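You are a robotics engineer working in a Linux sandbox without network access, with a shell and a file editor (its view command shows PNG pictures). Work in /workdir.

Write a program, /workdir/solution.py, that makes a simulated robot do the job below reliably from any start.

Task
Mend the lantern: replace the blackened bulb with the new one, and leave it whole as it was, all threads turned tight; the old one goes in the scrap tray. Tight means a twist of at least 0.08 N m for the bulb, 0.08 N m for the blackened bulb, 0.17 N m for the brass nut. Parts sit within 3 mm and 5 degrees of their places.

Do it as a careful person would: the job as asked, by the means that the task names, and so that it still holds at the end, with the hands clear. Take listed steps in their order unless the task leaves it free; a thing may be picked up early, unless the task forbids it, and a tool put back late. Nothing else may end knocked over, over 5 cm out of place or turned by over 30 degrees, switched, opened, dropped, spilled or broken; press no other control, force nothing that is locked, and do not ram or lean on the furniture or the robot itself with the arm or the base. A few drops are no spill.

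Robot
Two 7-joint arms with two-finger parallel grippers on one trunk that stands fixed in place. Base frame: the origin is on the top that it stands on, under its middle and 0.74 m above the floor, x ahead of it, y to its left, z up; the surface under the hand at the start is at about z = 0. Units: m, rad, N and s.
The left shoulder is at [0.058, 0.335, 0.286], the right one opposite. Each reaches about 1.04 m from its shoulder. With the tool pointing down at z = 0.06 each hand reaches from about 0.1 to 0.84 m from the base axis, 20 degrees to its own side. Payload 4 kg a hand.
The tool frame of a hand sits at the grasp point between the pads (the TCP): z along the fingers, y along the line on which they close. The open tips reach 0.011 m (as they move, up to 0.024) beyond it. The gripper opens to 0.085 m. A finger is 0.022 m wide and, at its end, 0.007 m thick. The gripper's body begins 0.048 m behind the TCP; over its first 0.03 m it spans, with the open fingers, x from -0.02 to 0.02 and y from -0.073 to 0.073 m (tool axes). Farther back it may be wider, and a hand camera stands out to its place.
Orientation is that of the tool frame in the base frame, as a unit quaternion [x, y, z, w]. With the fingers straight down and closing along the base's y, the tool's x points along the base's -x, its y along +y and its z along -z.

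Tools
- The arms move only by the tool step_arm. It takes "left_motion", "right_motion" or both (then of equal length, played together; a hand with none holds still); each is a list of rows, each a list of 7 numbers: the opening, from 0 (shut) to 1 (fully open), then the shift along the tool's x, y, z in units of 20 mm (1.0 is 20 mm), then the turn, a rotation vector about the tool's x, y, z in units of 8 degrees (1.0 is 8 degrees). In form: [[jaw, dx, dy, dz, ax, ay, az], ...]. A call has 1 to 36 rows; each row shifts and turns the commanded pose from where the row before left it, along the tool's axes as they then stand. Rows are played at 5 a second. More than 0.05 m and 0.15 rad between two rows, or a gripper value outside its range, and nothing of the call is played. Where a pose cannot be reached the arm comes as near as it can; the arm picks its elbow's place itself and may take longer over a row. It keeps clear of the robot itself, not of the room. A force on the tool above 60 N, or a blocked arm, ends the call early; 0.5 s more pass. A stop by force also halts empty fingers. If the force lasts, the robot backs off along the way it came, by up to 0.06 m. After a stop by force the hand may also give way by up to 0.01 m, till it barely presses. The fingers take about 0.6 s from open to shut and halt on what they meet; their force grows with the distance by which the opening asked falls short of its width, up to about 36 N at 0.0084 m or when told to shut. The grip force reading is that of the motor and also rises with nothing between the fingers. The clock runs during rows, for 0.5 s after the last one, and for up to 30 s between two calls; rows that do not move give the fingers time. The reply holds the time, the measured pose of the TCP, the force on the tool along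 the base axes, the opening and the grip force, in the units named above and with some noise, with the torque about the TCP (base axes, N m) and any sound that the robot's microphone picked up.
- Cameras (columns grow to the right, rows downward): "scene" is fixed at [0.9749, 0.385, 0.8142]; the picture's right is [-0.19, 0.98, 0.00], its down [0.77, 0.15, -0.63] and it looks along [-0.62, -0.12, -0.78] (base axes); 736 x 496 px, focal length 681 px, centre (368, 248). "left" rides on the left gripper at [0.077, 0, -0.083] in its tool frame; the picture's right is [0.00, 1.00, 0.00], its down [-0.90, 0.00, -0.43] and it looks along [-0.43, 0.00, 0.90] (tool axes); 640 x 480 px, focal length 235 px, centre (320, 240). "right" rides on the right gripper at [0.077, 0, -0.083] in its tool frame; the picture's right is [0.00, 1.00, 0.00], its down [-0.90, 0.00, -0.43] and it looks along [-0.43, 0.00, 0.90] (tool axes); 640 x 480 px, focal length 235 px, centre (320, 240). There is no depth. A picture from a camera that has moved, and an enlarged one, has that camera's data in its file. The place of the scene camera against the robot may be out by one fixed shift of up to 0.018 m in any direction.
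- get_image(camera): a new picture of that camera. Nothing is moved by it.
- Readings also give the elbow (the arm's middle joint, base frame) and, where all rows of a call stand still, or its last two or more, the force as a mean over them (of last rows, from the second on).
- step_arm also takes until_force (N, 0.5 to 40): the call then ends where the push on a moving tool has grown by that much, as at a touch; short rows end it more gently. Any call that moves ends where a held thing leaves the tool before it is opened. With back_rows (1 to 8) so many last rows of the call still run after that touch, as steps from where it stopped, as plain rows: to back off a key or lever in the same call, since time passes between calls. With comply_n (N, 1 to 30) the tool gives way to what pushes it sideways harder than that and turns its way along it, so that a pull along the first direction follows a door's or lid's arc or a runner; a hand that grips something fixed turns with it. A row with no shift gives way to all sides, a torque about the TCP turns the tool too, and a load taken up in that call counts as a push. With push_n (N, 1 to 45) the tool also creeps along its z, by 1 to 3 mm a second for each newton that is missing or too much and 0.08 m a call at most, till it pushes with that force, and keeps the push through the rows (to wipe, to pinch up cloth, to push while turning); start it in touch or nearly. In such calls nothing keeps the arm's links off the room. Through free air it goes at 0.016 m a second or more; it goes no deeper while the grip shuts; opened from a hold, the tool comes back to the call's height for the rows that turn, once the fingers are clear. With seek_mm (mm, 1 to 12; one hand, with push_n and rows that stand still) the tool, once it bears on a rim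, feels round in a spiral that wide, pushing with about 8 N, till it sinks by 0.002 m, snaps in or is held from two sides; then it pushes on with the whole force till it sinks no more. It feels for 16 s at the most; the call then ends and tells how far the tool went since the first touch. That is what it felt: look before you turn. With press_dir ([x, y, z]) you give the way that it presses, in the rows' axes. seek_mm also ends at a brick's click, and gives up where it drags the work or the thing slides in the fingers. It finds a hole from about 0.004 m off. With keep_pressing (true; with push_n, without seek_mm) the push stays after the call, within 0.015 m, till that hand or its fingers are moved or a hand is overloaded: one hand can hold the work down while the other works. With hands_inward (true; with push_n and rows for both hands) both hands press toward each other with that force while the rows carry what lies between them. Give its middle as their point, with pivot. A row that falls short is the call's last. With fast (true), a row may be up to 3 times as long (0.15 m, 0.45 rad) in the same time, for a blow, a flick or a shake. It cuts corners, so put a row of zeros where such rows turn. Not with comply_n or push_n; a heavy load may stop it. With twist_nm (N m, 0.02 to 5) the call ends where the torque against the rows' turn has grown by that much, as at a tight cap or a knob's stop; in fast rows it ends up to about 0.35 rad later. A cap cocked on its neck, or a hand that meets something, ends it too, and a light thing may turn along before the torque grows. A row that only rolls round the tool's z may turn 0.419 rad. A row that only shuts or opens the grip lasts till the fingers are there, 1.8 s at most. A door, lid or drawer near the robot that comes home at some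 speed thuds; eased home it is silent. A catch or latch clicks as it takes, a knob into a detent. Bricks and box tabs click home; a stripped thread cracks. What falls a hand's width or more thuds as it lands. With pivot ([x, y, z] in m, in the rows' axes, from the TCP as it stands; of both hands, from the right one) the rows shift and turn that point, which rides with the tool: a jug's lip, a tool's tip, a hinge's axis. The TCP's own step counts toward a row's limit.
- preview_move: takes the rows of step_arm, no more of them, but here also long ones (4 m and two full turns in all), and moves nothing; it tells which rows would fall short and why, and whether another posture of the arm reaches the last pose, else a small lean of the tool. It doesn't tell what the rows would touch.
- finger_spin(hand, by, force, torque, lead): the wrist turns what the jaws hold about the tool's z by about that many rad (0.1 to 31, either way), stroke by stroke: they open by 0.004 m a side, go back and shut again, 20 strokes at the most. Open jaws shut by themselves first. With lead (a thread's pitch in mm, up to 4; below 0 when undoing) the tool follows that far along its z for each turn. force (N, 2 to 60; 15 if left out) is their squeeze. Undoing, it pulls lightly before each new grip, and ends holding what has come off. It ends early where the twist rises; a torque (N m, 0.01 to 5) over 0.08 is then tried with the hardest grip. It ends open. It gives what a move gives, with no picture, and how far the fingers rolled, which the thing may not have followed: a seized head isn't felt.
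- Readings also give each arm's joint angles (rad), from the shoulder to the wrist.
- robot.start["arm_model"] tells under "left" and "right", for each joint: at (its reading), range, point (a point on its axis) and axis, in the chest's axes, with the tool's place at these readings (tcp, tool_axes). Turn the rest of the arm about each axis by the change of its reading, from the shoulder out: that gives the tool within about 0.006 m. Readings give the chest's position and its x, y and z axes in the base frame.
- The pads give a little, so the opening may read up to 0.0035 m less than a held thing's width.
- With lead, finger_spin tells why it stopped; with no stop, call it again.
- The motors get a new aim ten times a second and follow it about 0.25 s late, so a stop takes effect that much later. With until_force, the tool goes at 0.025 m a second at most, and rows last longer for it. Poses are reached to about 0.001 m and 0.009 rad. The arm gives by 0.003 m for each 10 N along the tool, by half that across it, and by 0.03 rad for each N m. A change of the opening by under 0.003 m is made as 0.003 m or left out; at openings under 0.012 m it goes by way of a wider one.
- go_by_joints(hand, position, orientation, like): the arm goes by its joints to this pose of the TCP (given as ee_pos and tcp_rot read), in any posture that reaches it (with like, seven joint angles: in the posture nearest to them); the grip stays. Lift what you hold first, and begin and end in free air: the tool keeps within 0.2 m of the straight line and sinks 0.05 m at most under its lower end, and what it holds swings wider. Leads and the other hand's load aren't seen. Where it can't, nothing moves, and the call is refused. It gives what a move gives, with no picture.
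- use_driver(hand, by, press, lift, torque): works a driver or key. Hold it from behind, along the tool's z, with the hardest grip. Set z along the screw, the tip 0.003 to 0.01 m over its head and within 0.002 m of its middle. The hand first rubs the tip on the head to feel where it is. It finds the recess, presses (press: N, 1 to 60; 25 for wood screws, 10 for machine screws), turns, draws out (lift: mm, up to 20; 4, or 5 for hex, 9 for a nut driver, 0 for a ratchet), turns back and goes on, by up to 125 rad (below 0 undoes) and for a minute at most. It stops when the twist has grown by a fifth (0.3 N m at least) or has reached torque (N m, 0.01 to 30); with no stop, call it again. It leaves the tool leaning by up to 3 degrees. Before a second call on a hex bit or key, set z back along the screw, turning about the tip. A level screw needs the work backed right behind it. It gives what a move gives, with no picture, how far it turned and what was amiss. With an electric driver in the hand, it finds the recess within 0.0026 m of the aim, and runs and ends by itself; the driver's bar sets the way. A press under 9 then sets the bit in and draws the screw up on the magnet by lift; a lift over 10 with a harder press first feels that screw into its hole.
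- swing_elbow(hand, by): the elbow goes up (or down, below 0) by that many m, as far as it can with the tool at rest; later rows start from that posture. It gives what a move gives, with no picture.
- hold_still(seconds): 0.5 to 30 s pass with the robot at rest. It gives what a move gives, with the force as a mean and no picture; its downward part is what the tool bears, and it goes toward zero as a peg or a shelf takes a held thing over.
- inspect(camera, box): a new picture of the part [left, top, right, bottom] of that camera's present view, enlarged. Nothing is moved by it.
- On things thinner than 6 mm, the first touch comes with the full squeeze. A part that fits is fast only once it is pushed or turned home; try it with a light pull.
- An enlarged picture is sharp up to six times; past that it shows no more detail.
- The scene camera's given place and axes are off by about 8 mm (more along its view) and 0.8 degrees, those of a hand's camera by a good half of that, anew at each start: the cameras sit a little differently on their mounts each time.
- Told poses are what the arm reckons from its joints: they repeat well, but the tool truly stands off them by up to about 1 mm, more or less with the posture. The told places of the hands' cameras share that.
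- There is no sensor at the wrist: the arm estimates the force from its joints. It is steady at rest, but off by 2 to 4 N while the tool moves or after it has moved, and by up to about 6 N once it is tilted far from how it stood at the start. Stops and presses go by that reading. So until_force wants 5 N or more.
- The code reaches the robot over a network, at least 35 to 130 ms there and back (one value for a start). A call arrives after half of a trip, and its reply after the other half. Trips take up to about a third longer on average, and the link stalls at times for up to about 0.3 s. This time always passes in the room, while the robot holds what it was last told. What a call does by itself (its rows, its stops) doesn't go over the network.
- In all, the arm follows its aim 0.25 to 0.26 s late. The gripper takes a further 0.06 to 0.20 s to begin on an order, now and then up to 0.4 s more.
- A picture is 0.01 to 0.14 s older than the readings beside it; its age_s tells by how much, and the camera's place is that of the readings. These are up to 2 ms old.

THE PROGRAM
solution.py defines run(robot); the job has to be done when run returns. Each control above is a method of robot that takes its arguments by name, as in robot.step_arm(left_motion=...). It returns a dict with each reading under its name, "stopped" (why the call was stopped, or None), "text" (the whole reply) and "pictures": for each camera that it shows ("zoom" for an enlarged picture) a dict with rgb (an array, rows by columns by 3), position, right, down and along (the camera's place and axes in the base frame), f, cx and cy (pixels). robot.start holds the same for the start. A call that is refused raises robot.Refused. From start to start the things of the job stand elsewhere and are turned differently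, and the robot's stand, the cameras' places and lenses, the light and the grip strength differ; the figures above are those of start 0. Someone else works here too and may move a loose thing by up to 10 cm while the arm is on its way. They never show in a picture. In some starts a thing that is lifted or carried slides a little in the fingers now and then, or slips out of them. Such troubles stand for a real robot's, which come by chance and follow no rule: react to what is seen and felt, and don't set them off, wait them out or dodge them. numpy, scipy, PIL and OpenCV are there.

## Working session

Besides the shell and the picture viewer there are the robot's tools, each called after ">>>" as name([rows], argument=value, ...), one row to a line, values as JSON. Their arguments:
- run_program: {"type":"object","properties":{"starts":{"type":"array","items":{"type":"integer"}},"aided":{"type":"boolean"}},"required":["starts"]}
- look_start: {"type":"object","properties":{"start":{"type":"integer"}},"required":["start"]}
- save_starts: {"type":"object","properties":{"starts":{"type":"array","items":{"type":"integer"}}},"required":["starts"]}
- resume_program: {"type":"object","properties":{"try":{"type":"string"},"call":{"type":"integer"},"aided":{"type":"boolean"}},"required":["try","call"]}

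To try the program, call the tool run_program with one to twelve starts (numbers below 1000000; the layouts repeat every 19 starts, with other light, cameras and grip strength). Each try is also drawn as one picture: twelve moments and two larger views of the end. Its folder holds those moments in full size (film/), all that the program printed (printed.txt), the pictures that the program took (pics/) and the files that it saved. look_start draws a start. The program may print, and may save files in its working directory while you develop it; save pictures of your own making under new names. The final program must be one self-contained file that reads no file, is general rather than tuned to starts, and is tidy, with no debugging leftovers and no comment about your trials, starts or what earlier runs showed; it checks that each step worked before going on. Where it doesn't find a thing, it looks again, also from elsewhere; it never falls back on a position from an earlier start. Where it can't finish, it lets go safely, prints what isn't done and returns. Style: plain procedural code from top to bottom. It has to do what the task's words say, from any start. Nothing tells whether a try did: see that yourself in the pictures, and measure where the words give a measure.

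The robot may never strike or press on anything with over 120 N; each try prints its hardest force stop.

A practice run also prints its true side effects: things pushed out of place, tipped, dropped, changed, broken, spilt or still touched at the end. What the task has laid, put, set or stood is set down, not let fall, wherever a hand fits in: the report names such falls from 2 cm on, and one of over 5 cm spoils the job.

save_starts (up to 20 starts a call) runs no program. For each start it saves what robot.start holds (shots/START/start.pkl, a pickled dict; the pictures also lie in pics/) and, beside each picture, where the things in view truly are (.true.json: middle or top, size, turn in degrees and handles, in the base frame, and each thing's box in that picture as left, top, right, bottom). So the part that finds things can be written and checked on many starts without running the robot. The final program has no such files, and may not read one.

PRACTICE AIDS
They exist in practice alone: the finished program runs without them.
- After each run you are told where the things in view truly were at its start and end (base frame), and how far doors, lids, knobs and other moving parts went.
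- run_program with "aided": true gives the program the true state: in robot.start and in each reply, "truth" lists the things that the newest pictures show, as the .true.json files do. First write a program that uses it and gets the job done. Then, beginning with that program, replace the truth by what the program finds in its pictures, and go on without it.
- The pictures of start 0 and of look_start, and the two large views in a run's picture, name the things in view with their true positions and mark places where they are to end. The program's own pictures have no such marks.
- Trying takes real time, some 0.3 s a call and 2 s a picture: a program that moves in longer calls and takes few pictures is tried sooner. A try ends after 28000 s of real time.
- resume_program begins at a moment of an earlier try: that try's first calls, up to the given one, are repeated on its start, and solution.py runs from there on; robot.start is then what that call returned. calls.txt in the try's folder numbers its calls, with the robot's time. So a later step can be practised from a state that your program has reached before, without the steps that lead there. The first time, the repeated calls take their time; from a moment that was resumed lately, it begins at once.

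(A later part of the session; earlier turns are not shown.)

```bash
cd /workdir; cat src/50_common.py src/60_nuts.py
```

```text
# ---------------------------------------------------------------- holding and placing

def grip(hand, opening, width, load):
    """Shut on a thing of this width; load is the room it takes up, in the tool's frame."""
    if not -0.004 < set_opening(hand, opening) - width < 0.007:
        raise Slipped(f"the {hand} hand missed its grip")
    state["load"][hand] = [load]


def let_go(hand, opening):
    state["load"][hand] = []
    set_opening(hand, opening)


def close_in(hand, place, axes):
    """Bring the open fingers down round a thing."""
    move(hand, at_height(place, pose(hand)[0][2]), axes)
    if move(hand, place, axes, until_force=8):
        rise(hand, 0.03)
        raise Slipped(f"the {hand} hand came down on something")


def feel_down(hand, depth):
    """Sink gently till something is touched; the tool's height there."""
    if not rise(hand, -depth, longest=0.002, until_force=6):
        raise Misfit(f"the {hand} hand felt nothing under it")
    return pose(hand)[0][2]


def lower_into(hand, place, axes, rim, spacing):
    """Lower the held thing into its seat at this pose; while it lands on the rim, try round about.

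    The search goes widest along the pads, for that is the way in which a thing swings between them.
    """
    def land(offset):
        over = min(landings, default=place[2] + 0.008) + rim + 0.003
        rise(hand, over - pose(hand)[0][2], longest=0.005)
        for _ in range(3):
            if gap(pose(hand)[0], place + offset) > 0.0003:
                move(hand, at_height(place + offset, over), axes)
        return feel_down(hand, over - place[2] + 0.012)

    if move(hand, place + (rim + 0.011) * UP, axes, until_force=8):
        raise Misfit("a part catches on the way to its seat")
    across = unit(heading_of(axes[:, 1]))
    steps = sorted(((a + b % 2 / 2, 0.87 * b) for a in range(-5, 5) for b in range(-2, 3)), key=lambda s: np.hypot(s[0], 2 * s[1]))
    offsets = [spacing * (a * np.cross(across, UP) + b * across) for a, b in steps[:13]]
    landings = []
    for offset in offsets:
        landings.append(land(offset))
        if min(landings) < place[2] + 0.45 * rim or np.ptp(landings) > 0.6 * rim:
            if landings[-1] < min(landings) + 0.3 * rim or land(offsets[np.argmin(landings)]) < min(landings) + 0.3 * rim:
                return
    raise Misfit("a part does not go into its seat")


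def with_retries(step, *arguments):
    """Do a step, and begin it anew each time that a grip fails."""
    for _ in range(8):
        try:
            return step(*arguments)
        except Slipped as slip:
            print(f"Trying again: {slip}.")
            command("hold_still", seconds=1.0)
    raise Trouble("a grip fails again and again")


def roomy(hand, poses, opening, without=(), margins=(0.02, 0.01, 0.004, 0.0)):
    """Those poses at which the hand touches nothing, the ones with most room first."""
    poses, points, found = list(poses), hand_points(opening), []
    for margin in margins:
        heights = height_map(margin, without)
        clear = [headroom(heights, hand, points, *each) > 0.002 for each in poses]
        found += [each for each, ok in zip(poses, clear) if ok]
        poses = [each for each, ok in zip(poses, clear) if not ok]
    return found


def look_from_above(hand, middle, z, reach=None):
    """Look with the camera as nearly straight over middle as the arm gets, and the tool at the height z."""
    poses = [(at_height(middle, z) + 0.077 * unit(heading), attitude(heading)) for heading in easy_headings(hand, middle, 12)]
    try:
        travel_to_any(hand, roomy(hand, poses, state["opening"][hand], margins=[0.012]))
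    except NoWay:
        travel_to_any(hand, roomy(hand, upright_poses(hand, within_reach(hand, at_height(middle, z))), state["opening"][hand]))
    return look(hand, None if reach is None else middle, reach)


def near_robot(points):
    """Which points lie by an arm's stand or under the hand that waits."""
    stands = np.minimum(gap(points, shoulder("left")), gap(points, shoulder("right")))
    return (stands < 0.06) | (gap(points, waiting_place(state["helper"])) < 0.1)


def parking_spots(hand, radius):
    """Places with this much bare table round them and out of the way of the work, the best first."""
    grid, bare = state["table"]
    columns, rows = map_cells(grid.reshape(-1, 3)).T
    free = bare & ~near_robot(grid) & (height_map(0.008)[rows, columns] == 0).reshape(bare.shape)
    room, away = ndimage.distance_transform_edt(free) * MAP_CELL - radius, gap(grid, shoulder(hand))
    score = 1 + 5 * np.minimum(room, 0.035) + np.minimum(gap(grid, state["lantern"]), 0.28) - 0.5 * away
    for spot in state["spots"].values():
        score += np.minimum(gap(grid, spot), 0.2)
    return peaks(score * (room > 0) * (away > 0.3) * (away < 0.67), grid, 0, 0.04, 8)


def waiting_place(hand):
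    """High up and drawn in, on the side where the hand began."""
    bearing = heading_of(state["robot"].start[f"{hand}_ee_pos"] - shoulder(hand))
    return at_height(shoulder(hand) + 0.32 * unit(bearing), 0.38)


def withdraw(hand):
    travel_to_any(hand, upright_poses(hand, waiting_place(hand)))


def step_aside(hand):
    """Stretch the arm out low along the table, so that the other hand can work close by its shoulder."""
    turn = np.radians(-20 if hand == "right" else 20)
    bearings = [state["outward"] + each for each in (turn, 2 * turn, 0.0)]
    travel_to_any(hand, [(at_height(shoulder(hand) + 0.62 * unit(each), 0.22), attitude(each + np.pi)) for each in bearings])


def take_turn(hand):
    """Make this hand the one that works at the lantern."""
    if state["working"] != hand:
        (withdraw if hand == state["main"] else step_aside)(state["working"])
        state["working"] = hand


def lantern_stands(stage):
    state["stage"] = stage
    state["things"]["lantern"] = [(circle(state["lantern"], radius), top) for radius, top in STAGES[stage]]


def over_lantern(hand):
    return gap(pose(hand)[0], state["lantern"]) < 0.06


# ---------------------------------------------------------------- getting to know the table

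def find_lantern():
    """Choose the hand that does most of the work and bring it over the lantern."""
    for hand in ("left", "right"):
        try_travel(hand, within_reach(hand, at_height(pose(hand)[0], 0.36)), pose(hand)[1])
    for _ in range(2):
        scene = mounted(command("get_image", camera="scene")["pictures"]["scene"], np.zeros(6))
        for guess in dishes_in(scene, np.array([0.3, 0.0, 0.0]), 0.8):
            hand, other = sorted(("left", "right"), key=lambda each: gap(shoulder(each), guess))
            state.update(main=hand, working=hand, helper=other)
            withdraw(other)
            for turn in np.radians([150, 90, 210, 270]):
                axes = attitude(heading_of(guess - shoulder(hand)) + turn)
                if not try_travel(hand, within_reach(hand, at_height(guess, 0.35)), axes):
                    continue
                guess = (dishes_in(look(hand), guess, 0.35) or [guess])[0]
                middle = at_height(guess, NUT_TOP)
                tops = [top for top, _ in nuts_in(look(hand, middle, 0.12), middle, 0.1)]
                if len(tops) == 2 and abs(gap(*tops) - 2 * STUD_RADIUS) < 0.012:
                    return note_lantern(tops)
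    raise Trouble("the lantern is not to be seen")


def note_lantern(tops):
    state["tops"] = sorted(tops, key=np.linalg.norm)
    state["lantern"] = at_height(np.mean(tops, axis=0), 0.0)
    state["outward"] = heading_of(state["tops"][1] - state["tops"][0])
    state["things"]["dish"] = [(circle(state["lantern"], DISH_RADIUS + 0.001), DISH_TOP),
                               (circle(state["lantern"], 0.088), NUT_TOP)]
    lantern_stands("cage")


def calibrate(hand):
    """Sight both nuts from several sides and heights to learn how the hand's camera sits."""
    middle, sightings = at_height(state["lantern"], NUT_TOP), []
    for z, turn in ((0.34, 90), (0.24, 90), (0.24, 180), (0.24, 270), (0.34, 270), (0.28, 225), (0.28, 135), (0.3, 45)):
        if len(sightings) < 9 and try_travel(hand, within_reach(hand, at_height(middle, z)), attitude(state["outward"] + np.radians(turn))):
            view = look(hand, middle, 0.1)
            for index, top in enumerate(state["tops"]):
                sightings += [(view, index, project(view, seen)) for seen, _ in nuts_in(view, top, 0.025)[:1]]
    if len(sightings) >= 6:
        state["mount"][hand], tops, misfit = solve_mount(sightings, state["tops"])
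        if misfit < 0.0006:
            return tops
    raise Trouble(f"the {hand} camera does not see the nuts well enough")


def survey():
    """Map the bare table and what stands on it, looking from more places until tray and new bulb are found."""
    hand, lantern, outward = state["main"], state["lantern"], state["outward"]
    views = []
    for out, aside, turn in ((0, 0, 270), (0, 0, 90), (0.33, 0, 90), (0.33, 0, 270), (0.2, -0.15, 180), (0.45, 0.1, 180)):
        place = within_reach(hand, at_height(lantern + out * unit(outward) + aside * unit(outward + np.pi / 2), 0.35))
        if try_travel(hand, place, attitude(outward + np.radians(turn))):
            views.append(look(hand))
        if len(views) >= 3 and note_table(views):
            return
    raise Trouble("the tray or the new bulb is not to be seen")


def note_table(views):
    """Note what these pictures show of the table; true if the tray and the new bulb are among it."""
    lantern = state["lantern"]
    grid = level_grid(lantern, 0.7, 0.0, MAP_CELL)
    bare = np.any([bare_table_in(view, grid) for view in views], axis=0)
    labels, _ = ndimage.label(~bare)
    state["table"] = grid, bare | (np.bincount(labels.ravel())[labels] * MAP_CELL ** 2 < 0.0004)
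    state["things"]["leaflet"] = leaflet_in(views, lantern)
    state["things"]["wood"] = [(patch, BLOCK_TOP) for view in views for patch in wooden_things_in(view, lantern, 0.55)]
    trays = [tray for tray in (tray_in(view, lantern, 0.6) for view in views) if tray is not None]
    whites = [spot for view in views[::-1] for spot in white_things_in(view, lantern, 0.55) if on_open_table(spot)]
    if trays and whites:
        note_tray(trays[-1])
        note_spot("bulb", whites[0])
    return bool(trays and whites)


def note_tray(corners):
    state["tray"] = corners
    state["things"]["tray"] = [(corners[[i - 1, i]], TRAY_TOP) for i in range(4)]


def note_spot(name, spot):
    radius, top = ON_TABLE[name]
    state["spots"][name] = at_height(spot, 0.0)
    state["things"][name] = [(circle(spot, radius), top)]


def forget_spot(name):
    state["spots"].pop(name, None)
    state["things"].pop(name, None)


def on_open_table(spot):
    """Whether there is table about this spot, and neither the leaflet nor the robot on it."""
    grid, bare = state["table"]
    column, row = map_cells([spot])[0]
    covered = height_map(0.01, ["dish", "wood", "tray", *state["spots"]])[row, column] > 0
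    return bare[gap(grid, spot) < 0.07].mean() > 0.1 and not covered and not near_robot(spot)


def prepare():
    find_lantern()
    note_lantern(calibrate(state["main"]))
    survey()
    state["nuts"] = [plan_nut(top) for top in state["tops"]]


# ---------------------------------------------------------------- the nuts

def stance(top, heading):
    """The leaning pose whose fingertips hold the nut with this top, beside the cage."""
    axes = attitude(heading, NUT_LEAN)
    return top - 0.005 * UP - NUT_DEPTH * axes[:, 2], axes


def plan_nut(top):
    """The hand that turns a nut, the headings it sweeps between, and where the nut waits on the dish."""
    outward = heading_of(top - state["lantern"])
    for hand in (state["main"], state["helper"]):
        bearing = heading_of(top - shoulder(hand))
        for side in sorted((1, -1), key=lambda each: np.cos(outward + each * NUT_SWEEP.mean() - bearing)):
            near, far = outward + side * NUT_SWEEP
            if all(arm_spans(hand, *stance(top, heading)) for heading in (near, far)):
                waiting = at_height(state["lantern"] + 0.074 * unit(outward + side * np.radians(38)), NUT_TOP - TAB_THICKNESS)
                return dict(hand=hand, stud=top, near=near, far=far, waiting=waiting, radius=NUT_RADIUS, height=0.0)
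    raise Trouble("a nut is out of reach")


def see_nut(nut, guess, reach=0.01):
    """The nut's top as the hand sees it near a guess; its size in the picture gives its distance."""
    for _ in range(2):
        view = look(nut["hand"], guess, reach + 0.018)
        for top, radius in nuts_in(view, guess, reach):
            return view["place"] + (top - view["place"]) * nut["radius"] / radius, top, radius
    raise Slipped("a nut is not where it should be")


def on_stud(nut):
    return nut["stud"] + nut["height"] * UP


def measure_nut(nut):
    """How far the nut stands over its tight place."""
    keep_elbow_up(nut["hand"])
    move(nut["hand"], *stance(on_stud(nut), nut["far"]), NUT_CLEAR)
    top = see_nut(nut, on_stud(nut))[0]
    if gap(top, nut["stud"]) > 0.003:
        raise Slipped("a nut is off its stud")
    nut["height"] = float(np.clip(top[2] - NUT_TOP, 0, NUT_THREAD))
    return top[2] - NUT_TOP


def stroke_nut(nut, way, count):
    """Turn the nut by gripping, sweeping and going back open; way is 1 to undo it and -1 to do it up."""
    hand, headings = nut["hand"], np.linspace(*sorted((nut["near"], nut["far"]))[::way], 4)
    sweep = [stance(on_stud(nut), heading) for heading in headings]
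    stroke = [(*each, NUT_GRIP) for each in sweep] + [(*each, NUT_CLEAR) for each in sweep[::-1]]
    for first in range(0, count, 4):
        move(hand, *sweep[0], NUT_CLEAR)
        follow(hand, stroke * min(4, count - first), start=sweep[0])


def roll_nut(nut, way, count):
    """Spin the loose nut by drawing one pad along it and the other one back, a sixth of a turn at most each time."""
    hand, heading = nut["hand"], (2 * nut["near"] + nut["far"]) / 3
    place, axes = stance(on_stud(nut), heading)
    out, aside = unit(heading), 0.0034 * way * unit(heading + np.pi / 2)
    corners = [(0.009, -1), (0.003, -1), (-0.003, -1), (-0.003, 1), (0.003, 1), (0.009, 1)]
    loop, home = [(place + a * out + b * aside, axes, NUT_ROLL) for a, b in corners], place + 0.009 * out
    move(hand, place, axes, NUT_CLEAR)
    for first in range(0, count, 5):
        move(hand, home, axes, NUT_ROLL)
        follow(hand, loop * min(5, count - first) + [(home, axes, NUT_ROLL)], start=(home, axes))
    move(hand, place, axes, NUT_CLEAR)


def grip_nut(nut):
    grip(nut["hand"], NUT_GRIP, 2 * NUT_RADIUS, lattice((-0.013, -0.013, 0.012), (0.013, 0.013, 0.032)))


def lifts_off(nut):
    """Pull lightly at the held nut; if it is still on its thread, let it go."""
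    hand = nut["hand"]
    start = pose(hand)[0]
    if not rise(hand, 0.005, longest=0.0013, until_force=8) and pose(hand)[0][2] > start[2] + 0.003:
        return True
    let_go(hand, NUT_CLEAR)
    del nut["lying"]
    return False


def reach_round_nut(nut):
    """Bring the open fingers down round the nut on its stud."""
    hand = nut["hand"]
    let_go(hand, NUT_CLEAR)
    travel(hand, *stance(on_stud(nut), nut["far"]), above=0.03)
    close_in(hand, *stance(see_nut(nut, on_stud(nut))[1], nut["far"]))


def undo_nut(nut):
    """Turn the nut off its thread; it ends in the fingers just over its stud, or lies loose there."""
    hand = nut["hand"]
    if not state["mount"][hand].any():
        nut["stud"] = min(calibrate(hand), key=lambda top: gap(top, nut["stud"]))
    reach_round_nut(nut)
    if nut["height"] == 0:
        _, nut["stud"], nut["radius"] = see_nut(nut, nut["stud"])
    stroke_nut(nut, 1, 4)
    measure_nut(nut)
    for _ in range(4):
        if nut["height"] < NUT_THREAD - 0.002:
            roll_nut(nut, 1, int(5.5 * (NUT_THREAD - 0.001 - nut["height"]) / NUT_PITCH))
            measure_nut(nut)
    for _ in range(12):
        stroke_nut(nut, 1, int(np.clip(16 * (NUT_THREAD - nut["height"]) / NUT_PITCH + 2, 4, 32)))
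        nut["lying"] = on_stud(nut)
        measure_nut(nut)
        move(hand, *stance(on_stud(nut), nut["far"]))
        grip_nut(nut)
        if lifts_off(nut):
            return
    raise Trouble("a nut does not come off")


def stance_at(nut, top):
    """A stance for the nut anywhere on the dish, with the camera beside the cage's knob."""
    headings = heading_of(top - state["lantern"]) + np.radians([21, -21])
    return stance(top, min(headings, key=lambda heading: abs(wrap(heading - (nut["near"] + nut["far"]) / 2))))


def fetch_nut(nut):
    """Find the loose nut where it was last, or near there, and take hold of it."""
    hand = nut["hand"]
    let_go(hand, NUT_CLEAR)
    for above, reach in ((0.03, 0.02), (0.09, 0.06), (0.15, 0.105)):
        travel(hand, *stance_at(nut, nut["lying"]), above=above)
        try:
            nut["lying"] = see_nut(nut, nut["lying"], reach)[0]
            break
        except Slipped:
            continue
    travel(hand, *stance_at(nut, nut["lying"]), above=0.02)
    nut["lying"] = see_nut(nut, nut["lying"])[0]
    close_in(hand, *stance_at(nut, nut["lying"]))
    grip_nut(nut)
    if gap(nut["lying"], nut["stud"]) < 0.003 and not lifts_off(nut):
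        raise Slipped("a nut is on its thread")


def carry_nut(nut, place, axes):
    """Take the held nut over the stud and the knob to a height above a pose."""
    hand = nut["hand"]
    over = stance(nut["stud"] + (NUT_THREAD + 0.014) * UP, 0.0)[0][2]
    try:
        rise(hand, over - pose(hand)[0][2], longest=0.008)
        move(hand, at_height(place, over), axes)
    finally:
        nut["lying"] = at_height(pose(hand)[0] + NUT_DEPTH * pose(hand)[1][:, 2], NUT_TOP)


def park_nut(nut):
    """Lay the held nut on the dish."""
    hand = nut["hand"]
    carry_nut(nut, *stance_at(nut, nut["waiting"]))
    feel_down(hand, 0.032)
    let_go(hand, NUT_CLEAR)
    rise(hand, 0.03)
    nut["lying"] = see_nut(nut, nut["waiting"])[0]


def start_nut(nut):
    """Fetch the nut from the dish and set it on its stud."""
    hand = nut["hand"]
    fetch_nut(nut)
    nut["height"] = NUT_THREAD
    place, axes = stance(on_stud(nut), nut["far"])
    carry_nut(nut, place, axes)
    held = see_nut(nut, on_stud(nut) + pose(hand)[0] - place)[0] - pose(hand)[0]
    try:
        lower_into(hand, on_stud(nut) - held, axes, 0.003, 0.0009)
    except Misfit:
        park_nut(nut)
        raise
    let_go(hand, NUT_CLEAR)
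    for _ in range(4):
        stroke_nut(nut, -1, 12)
        if measure_nut(nut) < NUT_THREAD - 0.001:
            del nut["lying"]
            return
    raise Slipped("a nut does not take its thread")


def tighten_nut(nut):
    """Stroke on until the twist has risen in three strokes running."""
    hand, (first, last) = nut["hand"], sorted((nut["near"], nut["far"]), reverse=True)
    firm = 0
    for _ in range(40):
        move(hand, *stance(on_stud(nut), first), NUT_CLEAR)
        set_opening(hand, NUT_GRIP - 0.004)
        sweep = [(*stance(on_stud(nut), heading), NUT_GRIP - 0.004) for heading in np.linspace(first, last, 7)[1:]]
        firm = firm + 1 if follow(hand, sweep, twist_nm=0.3) else 0
        set_opening(hand, NUT_CLEAR)
        if firm == 3:
            return
    raise Trouble("a nut does not get tight")


def do_up_nut(nut):
    for _ in range(5):
        roll_nut(nut, -1, int(7 * nut["height"] / NUT_PITCH) + 2)
        if measure_nut(nut) < 0.0005:
            break
    tighten_nut(nut)
    if measure_nut(nut) > 0.001:
        raise Trouble("a nut jams above its seat")
    rise(nut["hand"], 0.04)


def take_off_nut(index):
    nut = state["nuts"][index]
    take_turn(nut["hand"])
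    (fetch_nut if "lying" in nut else undo_nut)(nut)
    park_nut(nut)


def put_back_nut(index):
    nut = state["nuts"][index]
    take_turn(nut["hand"])
    (start_nut if "lying" in nut else reach_round_nut)(nut)
    do_up_nut(nut)
```

```bash
cd /workdir; cat src/70_parts.py src/90_run.py
```

```text
# ---------------------------------------------------------------- the cage and the globe

def grip_cage(hand):
    grip(hand, CAGE_GRIP, KNOB_WIDTH, lattice((-0.045, -0.078, 0.02), (0.045, 0.078, CAGE_HOLD)))
    forget_spot("cage")


def grip_globe(hand):
    grip(hand, GLOBE_GRIP, 2 * GLOBE_RADIUS, lattice((-0.027, -0.027, 0.0), (0.027, 0.027, GLOBE_HOLD)))
    forget_spot("globe")


def leave(hand, name):
    """Open the hand, and note that the cage or the globe now stands under it."""
    let_go(hand, CAGE_CLEAR if name == "cage" else GLOBE_CLEAR)
    if over_lantern(hand):
        lantern_stands(name)
    else:
        note_spot(name, pose(hand)[0])
        state[f"{name} heading"] = heading_and_swing(pose(hand)[1])[0]
    rise(hand, 0.05)


def set_aside(hand, name):
    """Lift the held cage or globe off and stand it on the table; where it slips out over the table, it stays."""
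    hold, opening, under = (CAGE_HOLD, CAGE_CLEAR, "globe") if name == "cage" else (GLOBE_HOLD, GLOBE_CLEAR, "bulb")
    try:
        if over_lantern(hand):
            if rise(hand, 0.018, longest=0.003, until_force=15):
                raise Trouble(f"the {name} sticks")
            rise(hand, 0.17 + hold - pose(hand)[0][2], longest=0.015)
            lantern_stands(under)
        spots = parking_spots(hand, ON_TABLE[name][0] + 0.008)
        poses = [each for spot in spots for each in upright_poses(hand, at_height(spot, hold))]
        travel_to_any(hand, roomy(hand, poses, opening, margins=[0.012]), above=CLEARANCE)
        feel_down(hand, CLEARANCE + 0.015)
    except Slipped:
        if over_lantern(hand):
            leave(hand, name)
            raise
    leave(hand, name)


def take_off_cage():
    hand = state["main"]
    take_turn(hand)
    let_go(hand, CAGE_CLEAR)
    place = at_height(state["lantern"], DISH_FLOOR + CAGE_HOLD)
    along, across = ([(place, attitude(state["outward"] + np.radians(turn))) for turn in turns] for turns in ((90, 270), (180, 0)))
    close_in(hand, *travel_to_any(hand, along, above=0.03))
    try:
        grip_cage(hand)
        set_aside(hand, "cage")
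    except Slipped:
        # A cage that has fallen back may stand askew: nudge its knob to the middle from the other two sides.
        let_go(hand, CAGE_CLEAR)
        place, axes = travel_to_any(hand, across, above=0.03)
        close_in(hand, place + 0.008 * UP, axes)
        set_opening(hand, KNOB_WIDTH + 0.003)
        raise


def take_off_globe():
    hand = state["main"]
    let_go(hand, GLOBE_CLEAR)
    place = at_height(state["lantern"], DISH_FLOOR + GLOBE_HOLD)
    close_in(hand, *travel_to_any(hand, upright_poses(hand, place), above=0.05))
    grip_globe(hand)
    set_aside(hand, "globe")


def find_globe(hand):
    """The middle of the standing globe, measured from straight above."""
    spot = at_height(state["spots"]["globe"], GLOBE_SHOULDER)
    for reach in (0.04, 0.13, 0.04, 0.04, 0.2, 0.04, 0.04):
        view = look_from_above(hand, spot, 0.16 if reach < 0.1 else 0.24, reach + 0.04)
        fits = [fit_circle(view, guess, GLOBE_RADIUS, lambda colours: -brightness(colours), 0.003)
                for guess in globes_in(view, spot, reach)]
        for middle, radius, seen in sorted(fits, key=lambda fit: -fit[2])[:1]:
            if seen > 0.5 and abs(radius - GLOBE_RADIUS) < 0.0015:
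                moved, spot = gap(middle, spot), middle
                note_spot("globe", spot)
                if moved < 0.008 and reach < 0.1:
                    return spot
    raise Trouble("the globe is not to be seen")


def put_back_globe():
    hand = state["main"]
    if state["stage"] == "globe":
        take_off_globe()
    let_go(hand, GLOBE_CLEAR)
    place = at_height(find_globe(hand), GLOBE_HOLD)
    poses = [(place, attitude(state["globe heading"])), *upright_poses(hand, place, 12)]
    place, axes = travel_to_any(hand, roomy(hand, poses, GLOBE_CLEAR, ["globe"], [0.01, 0.004]), above=0.05)
    top = at_height(place, GLOBE_SHOULDER)
    if not any(gap(seen, top) < 0.007 for seen in globes_in(look(hand, top, 0.06), top, 0.04)):
        raise Slipped("the globe has been moved")
    close_in(hand, place, axes)
    grip_globe(hand)
    place = at_height(state["lantern"], DISH_FLOOR + GLOBE_HOLD)
    try:
        rise(hand, 0.02, longest=0.004)
        poses = upright_poses(hand, place)
        lower_into(hand, *travel_to_any(hand, poses, above=0.115), 0.006, 0.002)
    except Slipped as slip:
        (set_aside if isinstance(slip, Misfit) else leave)(hand, "globe")
        raise
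    leave(hand, "globe")


def find_cage(hand):
    """The middle of the standing cage and the heading from which the fingers close along its tabs."""
    spot, heading = at_height(state["spots"]["cage"], TAB_THICKNESS / 2), state["cage heading"]
    for reach in (0.02, 0.13, 0.02, 0.02, 0.2, 0.02, 0.02):
        place = within_reach(hand, at_height(spot, 0.175 if reach < 0.1 else 0.28))
        travel_to_any(hand, [(place, attitude(heading + turn)) for turn in (0, np.pi)])
        view = look(hand, spot, reach + 0.085)
        found = cage_in(view, spot, reach)
        if found:
            holes = tab_holes_in(view, *found)
            spot, tabs = (at_height(np.mean(holes, axis=0), spot[2]), heading_of(holes[1] - holes[0])) if holes else found
            heading += wrap(2 * (tabs + np.pi / 2 - heading)) / 2
            note_spot("cage", spot)
            if holes and reach < 0.1:
                return spot, heading
    raise Trouble("the cage is not to be seen")


def cage_in_hand(hand):
    """Where the middle of the held cage's foot is in the tool's frame, and how its tabs are turned there."""
    place, axes = pose(hand)
    guess = place + (CAGE_HOLD - TAB_THICKNESS / 2) * axes[:, 2]
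    view = look(hand, guess, 0.095)
    found = cage_in(view, guess, 0.015)
    holes = found and tab_holes_in(view, *found)
    if not holes:
        raise Misfit("the cage does not hang as it should")
    twist = wrap(2 * (heading_of(holes[1] - holes[0]) - heading_of(axes[:, 1]))) / 2
    return axes.T @ (np.mean(holes, axis=0) - place), twist


def put_back_cage():
    hand = state["main"]
    if state["stage"] == "cage":
        take_off_cage()
    let_go(hand, CAGE_CLEAR)
    spot, heading = find_cage(hand)
    close_in(hand, *travel_to_any(hand, [(at_height(spot, CAGE_HOLD), attitude(heading + turn)) for turn in (0, np.pi)], above=0.03))
    grip_cage(hand)
    seat = at_height(state["lantern"], DISH_FLOOR + TAB_THICKNESS / 2)
    try:
        rise(hand, 0.02, longest=0.004)
        foot, twist = cage_in_hand(hand)
        attitudes = [attitude(state["outward"] + turn - twist) for turn in (np.pi / 2, -np.pi / 2)]
        lower_into(hand, *travel_to_any(hand, [(seat - axes @ foot, axes) for axes in attitudes], above=0.125), 0.012, 0.0014)
    except Slipped as slip:
        (set_aside if isinstance(slip, Misfit) else leave)(hand, "cage")
        raise
    leave(hand, "cage")


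# ---------------------------------------------------------------- the bulbs

def grip_bulb_in_socket(hand, foot):
    """Take the bulb that stands in the socket by its glass."""
    let_go(hand, BULB_CLEAR + 0.004)
    close_in(hand, *travel_to_any(hand, upright_poses(hand, at_height(state["lantern"], foot + BULB_HOLD)), above=0.04))
    grip_upright_bulb(hand)


def grip_upright_bulb(hand):
    grip(hand, BULB_GRIP, 2 * BULB_RADIUS, lattice((-0.015, -0.015, 0.0), (0.015, 0.015, BULB_HOLD)))


def spin_bulb(hand, foot, way, outcome, **options):
    """Turn the bulb in the socket, in (way 1) or out (way -1), till the wrist tells of this outcome."""
    grip_bulb_in_socket(hand, foot)
    for _ in range(7):
        reply = command("finger_spin", hand=hand, by=way * 3.4 * np.pi, lead=way * 1000 * BULB_PITCH, **options)
        foot = pose(hand)[0][2] - BULB_HOLD
        if outcome in reply["text"]:
            return foot
        if reply["stopped"] or gap(pose(hand)[0], state["lantern"]) > 0.003 or not BULB_SEATED - 0.002 < foot < BULB_LOOSE + 0.002:
            let_go(hand, BULB_CLEAR + 0.004)
            straighten(hand)
            grip_bulb_in_socket(hand, np.clip(foot, BULB_SEATED, BULB_LOOSE))
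    raise Trouble("a bulb turns without end in the socket")


def unscrew_old_bulb(hand):
    spin_bulb(hand, BULB_SEATED, -1, "still held")
    grip_upright_bulb(hand)
    if rise(hand, 0.025, longest=0.004, until_force=12):
        raise Trouble("the blackened bulb sticks in the socket")
    lantern_stands("socket")


def find_tray(hand):
    for z in (0.2, 0.3, 0.3):
        view = look_from_above(hand, state["tray"].mean(0), z)
        tray = tray_in(view, state["tray"].mean(0), 0.3)
        if tray is not None:
            note_tray(tray)
            return view
    raise Trouble("the tray is not to be seen")


def tray_poses(hand):
    """Poses that hold the bulb aslant with its foot on the tray's floor, those with most room about the wrist first."""
    poses = []
    for heading in np.radians(np.arange(0, 360, 15)):
        foot = at_height(state["tray"].mean(0) - 0.04 * unit(heading), TRAY_FLOOR + 0.004)
        poses += [(foot - BULB_HOLD * axes[:, 2], axes) for axes in (attitude(heading, TRAY_LEAN), attitude(heading + np.pi, -TRAY_LEAN))]
    heights, points = height_map(0.06, ["tray"]), hand_points(BULB_CLEAR)
    return sorted(roomy(hand, poses, BULB_CLEAR), key=lambda each: -round(headroom(heights, hand, points[points[:, 2] < -0.08], *each), 2))


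def lay_in_tray(hand):
    find_tray(hand)
    place, _ = travel_to_any(hand, tray_poses(hand), above=0.03)
    move(hand, place, longest=0.003, until_force=6)
    let_go(hand, BULB_CLEAR)
    rise(hand, 0.06)


def scrap_old_bulb():
    hand = state["main"]
    unscrew_old_bulb(hand)
    try:
        lay_in_tray(hand)
    except Slipped:
        let_go(hand, BULB_CLEAR)
        if over_lantern(hand):
            lantern_stands("bulb")
            raise
    if not holds_bulb(find_tray(hand), state["tray"]):
        raise Trouble("the blackened bulb is not in the tray")


def find_bulb(hand):
    """The middle of the lying bulb's glass, measured from straight above, and the heading of its tip."""
    spot = at_height(state["spots"].get("bulb", pose(hand)[0]), BULB_RADIUS)
    for reach in (0.14, 0.14, 0.3, 0.3):
        view = look_from_above(hand, spot, 0.2 if reach < 0.2 else 0.33)
        for guess in filter(on_open_table, white_things_in(view, spot, reach)):
            note_spot("bulb", guess)
            for _ in range(2):
                found = bulb_in(look_from_above(hand, guess, 0.13, 0.075), guess)
                if found is None:
                    break
                if gap(found[0], guess) < 0.012:
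                    return found
                guess = found[0]
    raise Trouble("the new bulb is not to be seen")


def bulb_grips(hand, glass, heading, slants, rolls):
    """Free poses that take the lying bulb by its glass; a slant is a side for the camera and a lean toward the tip."""
    points, poses = np.vstack([hand_points(BULB_CLEAR), hand_points(2 * BULB_RADIUS)]), []
    for roll in np.radians(rolls):
        for side, lean in slants:
            axes = turned(roll * unit(heading)) @ attitude(heading + np.pi * (side < 0), side * np.radians(lean))
            place = glass - 0.003 * unit(heading) - (tip_reach(2 * BULB_RADIUS) - 0.008) * axes[:, 2]
            lift = max(0.0, 0.003 - (place + points @ axes.T)[:, 2].min()) / -axes[2, 2]
            if lift < 0.005 and arm_spans(hand, place, axes):
                poses.append((place - lift * axes[:, 2], axes))
    return roomy(hand, poses, BULB_CLEAR, ["bulb"])


def handy_grips(hand, glass, heading):
    """Grips from which the bulb can be stood in the socket with the hand clear of the dish."""
    return bulb_grips(hand, glass, heading, [(-1, 30), (1, 45), (1, 35)], [0, 10, -10])


def pick_new_bulb(hand):
    """Take hold of the lying bulb; where its foot is in the tool's frame, and the way to its tip."""
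    let_go(hand, BULB_CLEAR)
    glass, heading = find_bulb(hand)
    try:
        place, axes = travel_to_any(hand, handy_grips(hand, glass, heading), above=0.04)
    except NoWay:
        slants = [(side, lean) for lean in (0, 15, -15, 30, -30, 45, -45) for side in (1, -1)]
        place, axes = travel_to_any(hand, bulb_grips(hand, glass, heading, slants, [0, 12, -12, 24, -24]), above=0.04)
    if not white_things_in(look(hand, glass, 0.06), glass, 0.012):
        raise Slipped("the new bulb has been moved")
    close_in(hand, place, axes)
    place, axes = pose(hand)
    foot = axes.T @ (glass - (BULB_LENGTH - BULB_GLASS / 2) * unit(heading) - place) * [1, 0, 1]
    way = axes.T @ unit(heading) * [1, 0, 1]
    ball = lattice((-0.012,) * 3, (0.012,) * 3)
    grip(hand, BULB_GRIP, 2 * BULB_RADIUS, np.vstack([ball + foot + s * way for s in (0.012, 0.04, 0.067)]))
    forget_spot("bulb")
    return foot, way


def lay_new_bulb(hand, lying, way):
    """Lay the held bulb on the table as it lay in this pose, but where and how it is easy to take."""
    poses = []
    for spot in parking_spots(hand, 0.06)[:4]:
        for heading in heading_of(spot - shoulder(hand)) + np.radians([45, -45, 0, 90, -90]):
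            if any(strain(hand, *each) < 1 for each in handy_grips(hand, at_height(spot, BULB_RADIUS), heading)):
                poses.append((at_height(spot, lying[0][2]), turned((heading - heading_of(lying[1] @ way)) * UP) @ lying[1]))
    travel_to_any(hand, roomy(hand, poses, BULB_CLEAR), above=CLEARANCE)
    feel_down(hand, CLEARANCE + 0.005)
    let_go(hand, BULB_CLEAR)
    note_spot("bulb", pose(hand)[0])
    rise(hand, 0.05)


def stand_new_bulb(hand):
    """Take the new bulb up, turn it upright and stand it in the socket."""
    seat = at_height(state["lantern"], BULB_LOOSE)
    foot, way = pick_new_bulb(hand)
    lying, width, lean = pose(hand), reading(hand, "gripper_width"), np.arctan2(way[0], -way[2])
    poses = [(seat - axes @ foot, axes) for axes in (attitude(heading, lean) for heading in easy_headings(hand, seat, 18))]
    try:
        rise(hand, 0.02, longest=0.004)
        if abs(lean) > np.radians(65):
            raise Misfit("the new bulb has to be laid where it is easier to take")
        place, axes = travel_to_any(hand, roomy(hand, poses, BULB_CLEAR, ["lantern"]), above=0.045)
        if reading(hand, "gripper_width") < width - 0.001:
            raise Misfit("the new bulb has slid in the fingers")
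        lower_into(hand, place, axes, SOCKET_TOP - BULB_LOOSE, 0.002)
    except Misfit:
        lay_new_bulb(hand, lying, way)
        raise
    except Slipped:
        if not over_lantern(hand):
            raise
    let_go(hand, BULB_CLEAR)
    rise(hand, 0.07)
    lantern_stands("bulb")


def fit_new_bulb():
    hand = state["main"]
    stand_new_bulb(hand)
    try:
        foot = spin_bulb(hand, BULB_LOOSE, 1, "torque asked for", torque=0.25)
    except Slipped:
        lantern_stands("socket")
        raise
    let_go(hand, BULB_CLEAR + 0.004)
    rise(hand, 0.05)
    if foot > BULB_SEATED + 0.005:
        raise Trouble("the new bulb jams above its seat")


# ---------------------------------------------------------------- the job

def stand_clear():
    """Set down whatever is still held, and take the hand away."""
    hand = state["working"]
    try:
        if state["load"][hand]:
            rise(hand, -pose(hand)[0][2], until_force=6)
        let_go(hand, min(FULL_OPENING, float(reading(hand, "gripper_width")) + 0.012))
        withdraw(hand)
    except (Trouble, state["robot"].Refused) as trouble:
        print(f"The {hand} hand may not be clear: {trouble}.")


def run(robot):
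    hands = ("left", "right")
    state.update(robot=robot, now=dict(robot.start), things={}, spots={}, working="left", load={hand: [] for hand in hands},
                 opening={hand: FULL_OPENING for hand in hands}, mount={hand: np.zeros(6) for hand in hands})
    to_do = [("finding the parts", prepare),
             ("taking off the near nut", take_off_nut, 0),
             ("taking off the far nut", take_off_nut, 1),
             ("taking off the cage", take_off_cage),
             ("taking off the globe", take_off_globe),
             ("laying the blackened bulb in the tray", scrap_old_bulb),
             ("screwing the new bulb tight", fit_new_bulb),
             ("putting back the globe", put_back_globe),
             ("putting back the cage", put_back_cage),
             ("screwing the far nut tight", put_back_nut, 1),
             ("screwing the near nut tight", put_back_nut, 0)]
    try:
        while to_do:
            with_retries(*to_do[0][1:])
            del to_do[0]
        print("The lantern is mended.")
    except (Trouble, robot.Refused) as trouble:
        print(f"Stopped: {trouble}. Not done: {', '.join(step[0] for step in to_do)}.")
    stand_clear()
```

```bash
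cd /workdir; cat src/20_pictures.py src/30_finders.py; cat dev/build.sh; cat dev/ed.py; ls dev; cat dev/tight.py
```

```text
# ---------------------------------------------------------------- pictures

def mounted(picture, mount):
    """A picture with its camera's place and axes, corrected by a shift and a turn of the mount."""
    axes = np.column_stack([picture["right"], picture["down"], picture["along"]])
    return dict(picture, place=picture["position"] + axes @ mount[:3], axes=axes @ turned(mount[3:]))


def project(view, points):
    local = (np.asarray(points) - view["place"]) @ view["axes"]
    return view["f"] * local[..., :2] / np.maximum(local[..., 2:], 1e-4) + [view["cx"], view["cy"]]


def onto_level(view, point, z):
    """Where the line of sight through a point meets the level z."""
    sight = point - view["place"]
    return view["place"] + sight * (z - view["place"][2]) / sight[2]


def hand_camera(hand):
    """The hand's camera as it stands now, without a new picture."""
    start = state["robot"].start
    first, (place, axes) = mounted(start["pictures"][hand], state["mount"][hand]), pose(hand)
    since = axes @ Rotation.from_quat(start[f"{hand}_tcp_rot"]).as_matrix().T
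    return dict(first, place=place + since @ (first["place"] - start[f"{hand}_ee_pos"]), axes=since @ first["axes"])


def look(hand, middle=None, reach=None):
    """A new picture from the hand, enlarged to what lies within reach of middle."""
    if middle is None:
        return mounted(command("get_image", camera=hand)["pictures"][hand], state["mount"][hand])
    camera = hand_camera(hand)
    size = np.array(camera["rgb"].shape[1::-1])
    pixels = project(camera, circle(middle, reach))
    half = size * np.clip((np.ptp(pixels, axis=0) / size).max(), 1 / 6, 1) / 2
    centre = np.clip((pixels.min(0) + pixels.max(0)) / 2, half, size - half)
    box = [int(round(x)) for x in (*(centre - half), *(centre + half))]
    return mounted(command("inspect", camera=hand, box=box)["pictures"]["zoom"], state["mount"][hand])


def colours_at(view, points, blur=0.0):
    """Colours at a two-dimensional array of points; NaN outside the picture."""
    image = view["rgb"].astype(np.float32)
    if blur:
        image = cv2.GaussianBlur(image, (0, 0), blur)
    pixels = np.clip(project(view, points) - 0.5, -9, 9999).astype(np.float32)
    return cv2.remap(image, pixels[..., 0], pixels[..., 1], cv2.INTER_LINEAR, borderValue=(np.nan,) * 3)


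def level_grid(middle, reach, z, cell):
    steps = np.arange(-round(reach / cell), round(reach / cell) + 1) * cell
    x, y = np.meshgrid(middle[0] + steps, middle[1] + steps)
    return np.stack([x, y, np.full_like(x, z)], -1)


def share(values, kernel):
    """For each cell, the mean of the values under the kernel."""
    return cv2.filter2D(values.astype(np.float32), -1, kernel / kernel.sum(), borderType=cv2.BORDER_CONSTANT)


def peaks(score, grid, least, apart, most):
    score, found = np.nan_to_num(score), []
    while len(found) < most and score.max() > least:
        found.append(grid.reshape(-1, 3)[score.argmax()])
        score[gap(grid, found[-1]) < apart] = -np.inf
    return found


def patches(mask, grid, least):
    """The points of each connected patch of at least this area, the largest first."""
    labels, count = ndimage.label(mask)
    areas = np.bincount(labels.ravel())[1:] * gap(grid[0, 0], grid[0, 1]) ** 2
    return [grid[labels == i + 1] for i in np.argsort(-areas) if areas[i] > least]


def brightness(colours):
    return colours.mean(-1)


def yellowness(colours):
    return colours[..., :2].mean(-1) - colours[..., 2]


def warmth(colours):
    return (colours[..., 0] - colours[..., 2]) / (brightness(colours) + 1e-3)


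def is_brass(colours):
    red, green, blue = np.moveaxis(colours, -1, 0)
    return (blue < 0.62 * green) & (green > 0.62 * red) & (yellowness(colours) > 35)


def is_red(colours):
    return (colours[..., 0] > 1.7 * colours[..., 1]) & (colours[..., 0] > 0.25)


def against_table(view, grid, blur=0.0):
    """Colours on a grid, as multiples of the colour of the table round its middle."""
    colours = colours_at(view, grid, blur)
    near = colours[(gap(grid, grid.mean((0, 1))) < 0.35) & (np.abs(warmth(colours)) < 0.25)]
    if len(near) == 0:
        return colours * np.nan
    return colours / np.median(near[brightness(near) > 0.6 * np.percentile(brightness(near), 85)], axis=0)


def fit_circle(view, middle, radius, feature, leeway, rays=72):
    """Fit a level circle at whose edge the feature falls: its middle, its radius and the share of the edge seen."""
    ways = circle(np.zeros(3), 1.0, rays)
    fit = np.array([middle[0], middle[1], radius])
    for span in (leeway, leeway / 2, leeway / 3):
        start = at_height(fit, middle[2])
        radii = fit[2] + np.linspace(-1.3, 1.3, 105) * span
        levels = feature(colours_at(view, start + radii[None, :, None] * ways[:, None], 1.0))
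        fall = np.nan_to_num(-ndimage.gaussian_filter1d(levels, 0.00012 / (radii[1] - radii[0]), order=1))[:, 12:-12]
        sharp = fall.max(1) > max(1e-6, 0.3 * np.percentile(fall.max(1), 70))
        if sharp.sum() < rays / 4:
            return middle, radius, 0.0
        edge = (start + radii[12:-12][fall.argmax(1), None] * ways)[sharp]

        def misses(x):
            return np.append(gap(edge, x) - x[2], 0.3 * (x[2] - radius))

        for scale in (span / 3, 0.0002):
            fit = least_squares(misses, fit, loss="cauchy", f_scale=scale, x_scale=0.001).x
    return at_height(fit, middle[2]), fit[2], np.sum(np.abs(misses(fit)[:-1]) < 0.0005) / rays


# ---------------------------------------------------------------- finding things in a picture

def dishes_in(view, middle, reach):
    """Places where a dark round dish with brass on it may stand, the likeliest first."""
    cell = 0.005
    grid = level_grid(middle, reach, DISH_TOP, cell)
    colours = colours_at(view, grid)
    dark = brightness(colours) < 0.62 * np.percentile(brightness(view["rgb"]), 70)
    rim = disc(0.112, cell) - disc(0.05, cell, 0.112)
    around = disc(0.17, cell) - disc(0.135, cell, 0.17)
    brass = share(is_brass(colours), disc(0.085, cell)) > 0.003
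    return peaks(share(dark, rim) - share(dark, around) + 0.2 * brass, grid, 0.3, 0.1, 3)


def nuts_in(view, middle, reach):
    """Middle and radius of each nut's top face as it shows at the level of middle, the nearest first."""
    cell = 0.001
    grid = level_grid(middle, reach + 0.02, middle[2], cell)
    colours = colours_at(view, grid, 0.7)
    brass = is_brass(colours)
    if not brass.any():
        return []
    face = np.where(brass, np.minimum(1, yellowness(colours) / np.percentile(yellowness(colours)[brass], 40)), 0)
    score = share(face, disc(0.012, cell) - disc(0.004, cell, 0.012)) - share(face, disc(0.02, cell) - disc(0.014, cell, 0.02))
    fits = [fit_circle(view, place, NUT_RADIUS, yellowness, 0.003) for place in peaks(score, grid, 0.4, 0.02, 4)]
    return sorted(((place, radius) for place, radius, seen in fits
                   if seen > 0.5 and abs(radius / NUT_RADIUS - 1) < 0.2 and gap(place, middle) < reach),
                  key=lambda fit: gap(fit[0], middle))


def solve_mount(sightings, nuts):
    """The camera's mount and the nuts' places that best explain where the nuts were sighted, and the misfit."""
    def misses(x):
        tops = [at_height(x[6 + 2 * i:], NUT_TOP) for i in (0, 1)]
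        errors = [(project(mounted(picture, x[:6]), tops[i]) - pixel) / picture["f"]
                  * np.linalg.norm(tops[i] - picture["position"]) / 0.0004 for picture, i, pixel in sightings]
        return np.concatenate(errors + [x[:3] / 0.004, x[3:6] / 0.006, [(gap(*tops) - 2 * STUD_RADIUS) / 0.0002]])

    x = least_squares(misses, np.r_[np.zeros(6), nuts[0][:2], nuts[1][:2]], loss="soft_l1", f_scale=2, x_scale=0.001).x
    return x[:6], [at_height(x[6:], NUT_TOP), at_height(x[8:], NUT_TOP)], np.median(np.abs(misses(x))) * 0.0004


def bare_table_in(view, grid):
    colours = against_table(view, grid, 1.0)
    level = brightness(colours)
    smooth = np.hypot(*np.gradient(level)) < 0.035
    return smooth & (level > 0.75) & (level < 1.4) & (np.abs(warmth(colours)) < 0.06) & (gap(grid, view["place"]) < 0.42)


def wooden_things_in(view, middle, reach):
    """Patches that show wood both at the table's level and at the height of the bulb's block."""
    grid = level_grid(middle, reach, 0.0, 0.002)
    wood = gap(grid, view["place"]) < 0.45
    for z in (0.002, BLOCK_TOP - 0.004):
        colours = against_table(view, grid + z * UP)
        wood &= (warmth(colours) > 0.3) & ~is_red(colours)
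    return patches(cv2.morphologyEx(wood.astype(np.uint8), cv2.MORPH_OPEN, np.ones((5, 5))), grid, 0.001)


def tray_in(view, middle, reach):
    """The corners of the red tray's rim, if all of it shows."""
    grid = level_grid(middle, reach, TRAY_TOP, 0.002)
    for patch in patches(is_red(against_table(view, grid)), grid, 0.012):
        frame = cv2.minAreaRect(patch[:, :2].astype(np.float32))
        if np.abs(np.sort(frame[1]) - [0.12, 0.16]).max() < 0.02:
            return np.array([at_height(corner, TRAY_TOP) for corner in cv2.boxPoints(frame)], float)
    return None


def holds_bulb(view, tray):
    """Whether something as large as a bulb hides the red floor of the tray with these corners."""
    steps = np.linspace(0.1, 0.9, 60)[:, None]
    colours = colours_at(view, tray[0] + steps[:, None] * (tray[1] - tray[0]) + steps * (tray[3] - tray[0]))
    return np.mean(colours[..., 0] < 1.4 * colours[..., 1]) > 0.05


def leaflet_in(views, lantern):
    """The leaning leaflet as a flight of slabs, from the edge that it stands on."""
    grid = level_grid(lantern, 0.45, 0.0, 0.003)
    paper = np.zeros(grid.shape[:2], np.uint8)
    for view in views:
        colours = against_table(view, grid, 0.7)
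        tint = np.nan_to_num(warmth(colours))
        seen = (tint > 0.05) & (tint < 0.2) & (brightness(colours) > 0.7) & (gap(grid, lantern) < 0.45)
        paper |= cv2.morphologyEx(seen.astype(np.uint8), cv2.MORPH_OPEN, np.ones((3, 3)))
    for patch in patches(cv2.morphologyEx(paper, cv2.MORPH_CLOSE, np.ones((7, 7))), grid, 0.01)[:1]:
        hull = cv2.approxPolyDP(cv2.convexHull(patch[:, :2].astype(np.float32)), 0.006, True)[:, 0]
        corners = [at_height(corner, 0.0) for corner in hull]
        edges = [(a, b) for a, b in zip(corners, corners[1:] + corners[:1]) if np.cross(b - a, lantern - a)[2] < 0]
        if edges:
            a, b = max(edges, key=lambda edge: gap(*edge))
            along = (b - a) / gap(a, b)
            spare, back = max(0.01, LEAFLET_LENGTH - gap(a, b)), np.cross(UP, along)
            return [([end + depth * back for end in (a - spare * along, b + spare * along)
                      for depth in (step * LEAFLET_DEPTH / 10, LEAFLET_DEPTH + 0.02)], (step + 1) * LEAFLET_TOP / 10)
                    for step in range(10)]
    return []


def white_things_in(view, middle, reach):
    """Places where something white and as small as the bulb's glass lies, the likeliest first."""
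    cell = 0.002
    grid = level_grid(middle, reach + 0.05, BULB_RADIUS, cell)
    white = np.nan_to_num(against_table(view, grid).min(-1), nan=1.0)
    score = share(white, disc(0.011, cell)) - np.maximum(1, share(np.maximum(white, 1), disc(0.046, cell) - disc(0.036, cell, 0.046)))
    return peaks(score * (gap(grid, middle) < reach), grid, 0.08, 0.05, 4)


def thread_in(view, glass, heading):
    """How strongly ribs of the bulb's pitch show beyond this end of its glass."""
    steps, sides = np.arange(0.031, 0.05, 0.0003), np.linspace(-0.008, 0.008, 9)[:, None, None] * unit(heading + np.pi / 2)
    slopes = np.gradient(brightness(colours_at(view, glass + steps[:, None] * unit(heading) + sides, 1.0)), axis=1)
    return np.abs(np.nan_to_num(slopes) @ (np.hanning(len(steps)) * np.exp(2j * np.pi * steps / BULB_PITCH))).mean()


def bulb_in(view, middle):
    """The middle of the lying bulb's glass, by the best fit of its outline, and the heading from its base to its tip."""
    cell = 0.0005
    grid, local = level_grid(middle, 0.055, middle[2], cell), level_grid(np.zeros(3), 0.032, 0.0, cell)
    slopes = np.gradient(np.nan_to_num(brightness(against_table(view, grid, 1.0)), nan=1.0))
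    edges = slopes / np.maximum(np.hypot(*slopes), 0.05)
    fits = []
    for heading in np.radians(np.arange(0, 360, 2)):
        radii = np.interp(local @ unit(heading), GLASS_ALONG, GLASS_RADII, left=0, right=0)
        outline = np.gradient(ndimage.gaussian_filter(1.0 * (np.abs(local @ unit(heading + np.pi / 2)) < radii), 0.8))
        score = sum(cv2.filter2D(edge, -1, part) for edge, part in zip(edges, outline)) / np.hypot(*outline).sum()
        score *= gap(grid, middle) < 0.022
        fits.append((score.max(), grid.reshape(-1, 3)[score.argmax()], heading))
    fits.sort(key=lambda fit: -fit[0])
    for score, glass, heading in fits[:30]:
        if score > 0.35 and thread_in(view, glass, heading + np.pi) > 3 * thread_in(view, glass, heading):
            return glass, heading
    return None


def cage_in(view, middle, reach):
    """The middle of the cage's foot, at the level of middle, and the heading of its tabs."""
    cell = 0.0015
    grid = level_grid(middle, reach + 0.095, middle[2], cell)
    dark = brightness(against_table(view, grid)) < 0.6
    local = level_grid(np.zeros(3), 0.095, 0.0, cell)
    ring = share(dark, disc(0.044, cell, 0.095) - disc(0.037, cell, 0.095))
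    best, found = 0.95, None
    for heading in np.radians(np.arange(0, 180, 4)):
        along, across = np.abs(local @ unit(heading)), np.abs(local @ unit(heading + np.pi / 2))
        tabs = (along > 0.045) & (along < 0.077) & (across < 0.009)
        beside = (along > 0.056) & (along < 0.09) & (across < 0.026) & ((across > 0.014) | (along > 0.082))
        score = (0.5 * ring + share(dark, 1.0 * tabs) - share(dark, 1.0 * beside)) * (gap(grid, middle) < reach)
        if score.max() > best:
            best, found = score.max(), (grid.reshape(-1, 3)[score.argmax()], heading)
    return found


def tab_holes_in(view, middle, heading):
    """The holes of both tabs, seen against the table; their known distance gives their height."""
    holes = []
    for guess in (middle + side * STUD_RADIUS * unit(heading) for side in (1, -1)):
        grid = level_grid(guess, 0.009, middle[2], 0.0002)
        level = np.nan_to_num(brightness(colours_at(view, grid, 1.0)))
        near = level[gap(grid, guess) < 0.006]
        light = level > (np.percentile(near, 25) + np.percentile(near, 93)) / 2
        spots = [patch.mean(0) for patch in patches(light, grid, 0.000012) if np.ptp(patch, axis=0).max() < 2.6 * TAB_HOLE]
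        if not spots:
            return None
        holes.append(min(spots, key=lambda spot: gap(spot, guess)))
    return [view["place"] + (hole - view["place"]) * 2 * STUD_RADIUS / gap(*holes) for hole in holes]


def globes_in(view, middle, reach):
    """Middles of faint round outlines as wide as the globe, at the level of middle, the likeliest first."""
    cell = 0.001
    grid = level_grid(middle, reach + 0.035, middle[2], cell)
    level = ndimage.gaussian_filter(np.nan_to_num(brightness(against_table(view, grid, 1.0)), nan=1.0), 0.8)
    slopes = np.gradient(level)
    rim = disc(GLOBE_RADIUS + 0.001, cell) - disc(GLOBE_RADIUS - 0.001, cell, GLOBE_RADIUS + 0.001)
    outward = (np.indices(rim.shape) - len(rim) // 2) * cell / GLOBE_RADIUS
    score = sum(cv2.filter2D(slope / np.maximum(np.hypot(*slopes), 0.008), -1, way * rim / rim.sum())
                for slope, way in zip(slopes, outward))
    return peaks(score * (gap(grid, middle) < reach), grid, 0.25, 0.03, 3)


#!/bin/sh
cd /workdir; cat src/*.py > solution.py; [ "$1" = final ] || cat dev/devlog.py >> solution.py; python3 -m pyflakes solution.py 2>/dev/null; python3 -c "import solution"; wc -l solution.py
def sub(p,a,b):
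    p='/workdir/src/'+p; s=open(p).read(); assert s.count(a)==1,(p,a[:60],s.count(a)); open(p,'w').write(s.replace(a,b))
def fn(p,name,new):
    import re
    p='/workdir/src/'+p; s=open(p).read()
    m=re.search(r'^def %s\(.*?(?=^(def |# -----)|\Z)'%name,s,re.S|re.M); assert m,name
    new=new.strip('\n'); open(p,'w').write(s[:m.start()]+(new+'\n\n\n' if new else '')+s[m.end():])
build.sh
bulbs.py
devlog.py
ed.py
kin.py
last.sh
lib0.py
lib1.py
lib2.py
mont.py
moves.py
probe.sh
probe_head.py
resume.py
sh2.sh
show.sh
stance.py
t1.py
tight.py
util.py
import re,glob,sys,numpy as np
for d in sorted(sum([glob.glob('runs/%s_start*'%r) for r in sys.argv[1:]],[])):
    L=open(d+'/log.txt').read().split('\n'); out=''; yaw={}
    for i,l in enumerate(L):
        dy=0
        for k,y in re.findall(r'\{(nut\d) \[[^]]*\] y(-?\d+)',l):
            if k in yaw and 'hand[' in l: dy=(int(y)-yaw[k]+180)%360-180
            yaw[k]=int(y)
        if l.startswith('## put_back_nut'): out+='\n   '
        if re.match(r'\d+ tighten_nut',l) and 'set_opening<tighten' in L[i-1] and int(re.search(r'w[\d.]+/(\d+)',l).group(1))>15:
            M=float(re.search(r' M(-?[\d.]+)',l).group(1))-float(re.search(r' M(-?[\d.]+)',L[i-1]).group(1))
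            st=re.search(r'row (\d)',l); g=re.search(r'w[\d.]+/(\d+)',L[i-1]).group(1)
            out+=' %s:%d'%('S'+st.group(1) if st else '%.2f'%M,-dy)
    print(d[5:],'grip',g,'\n'.join(x[:170] for x in out.split('\n')))
```

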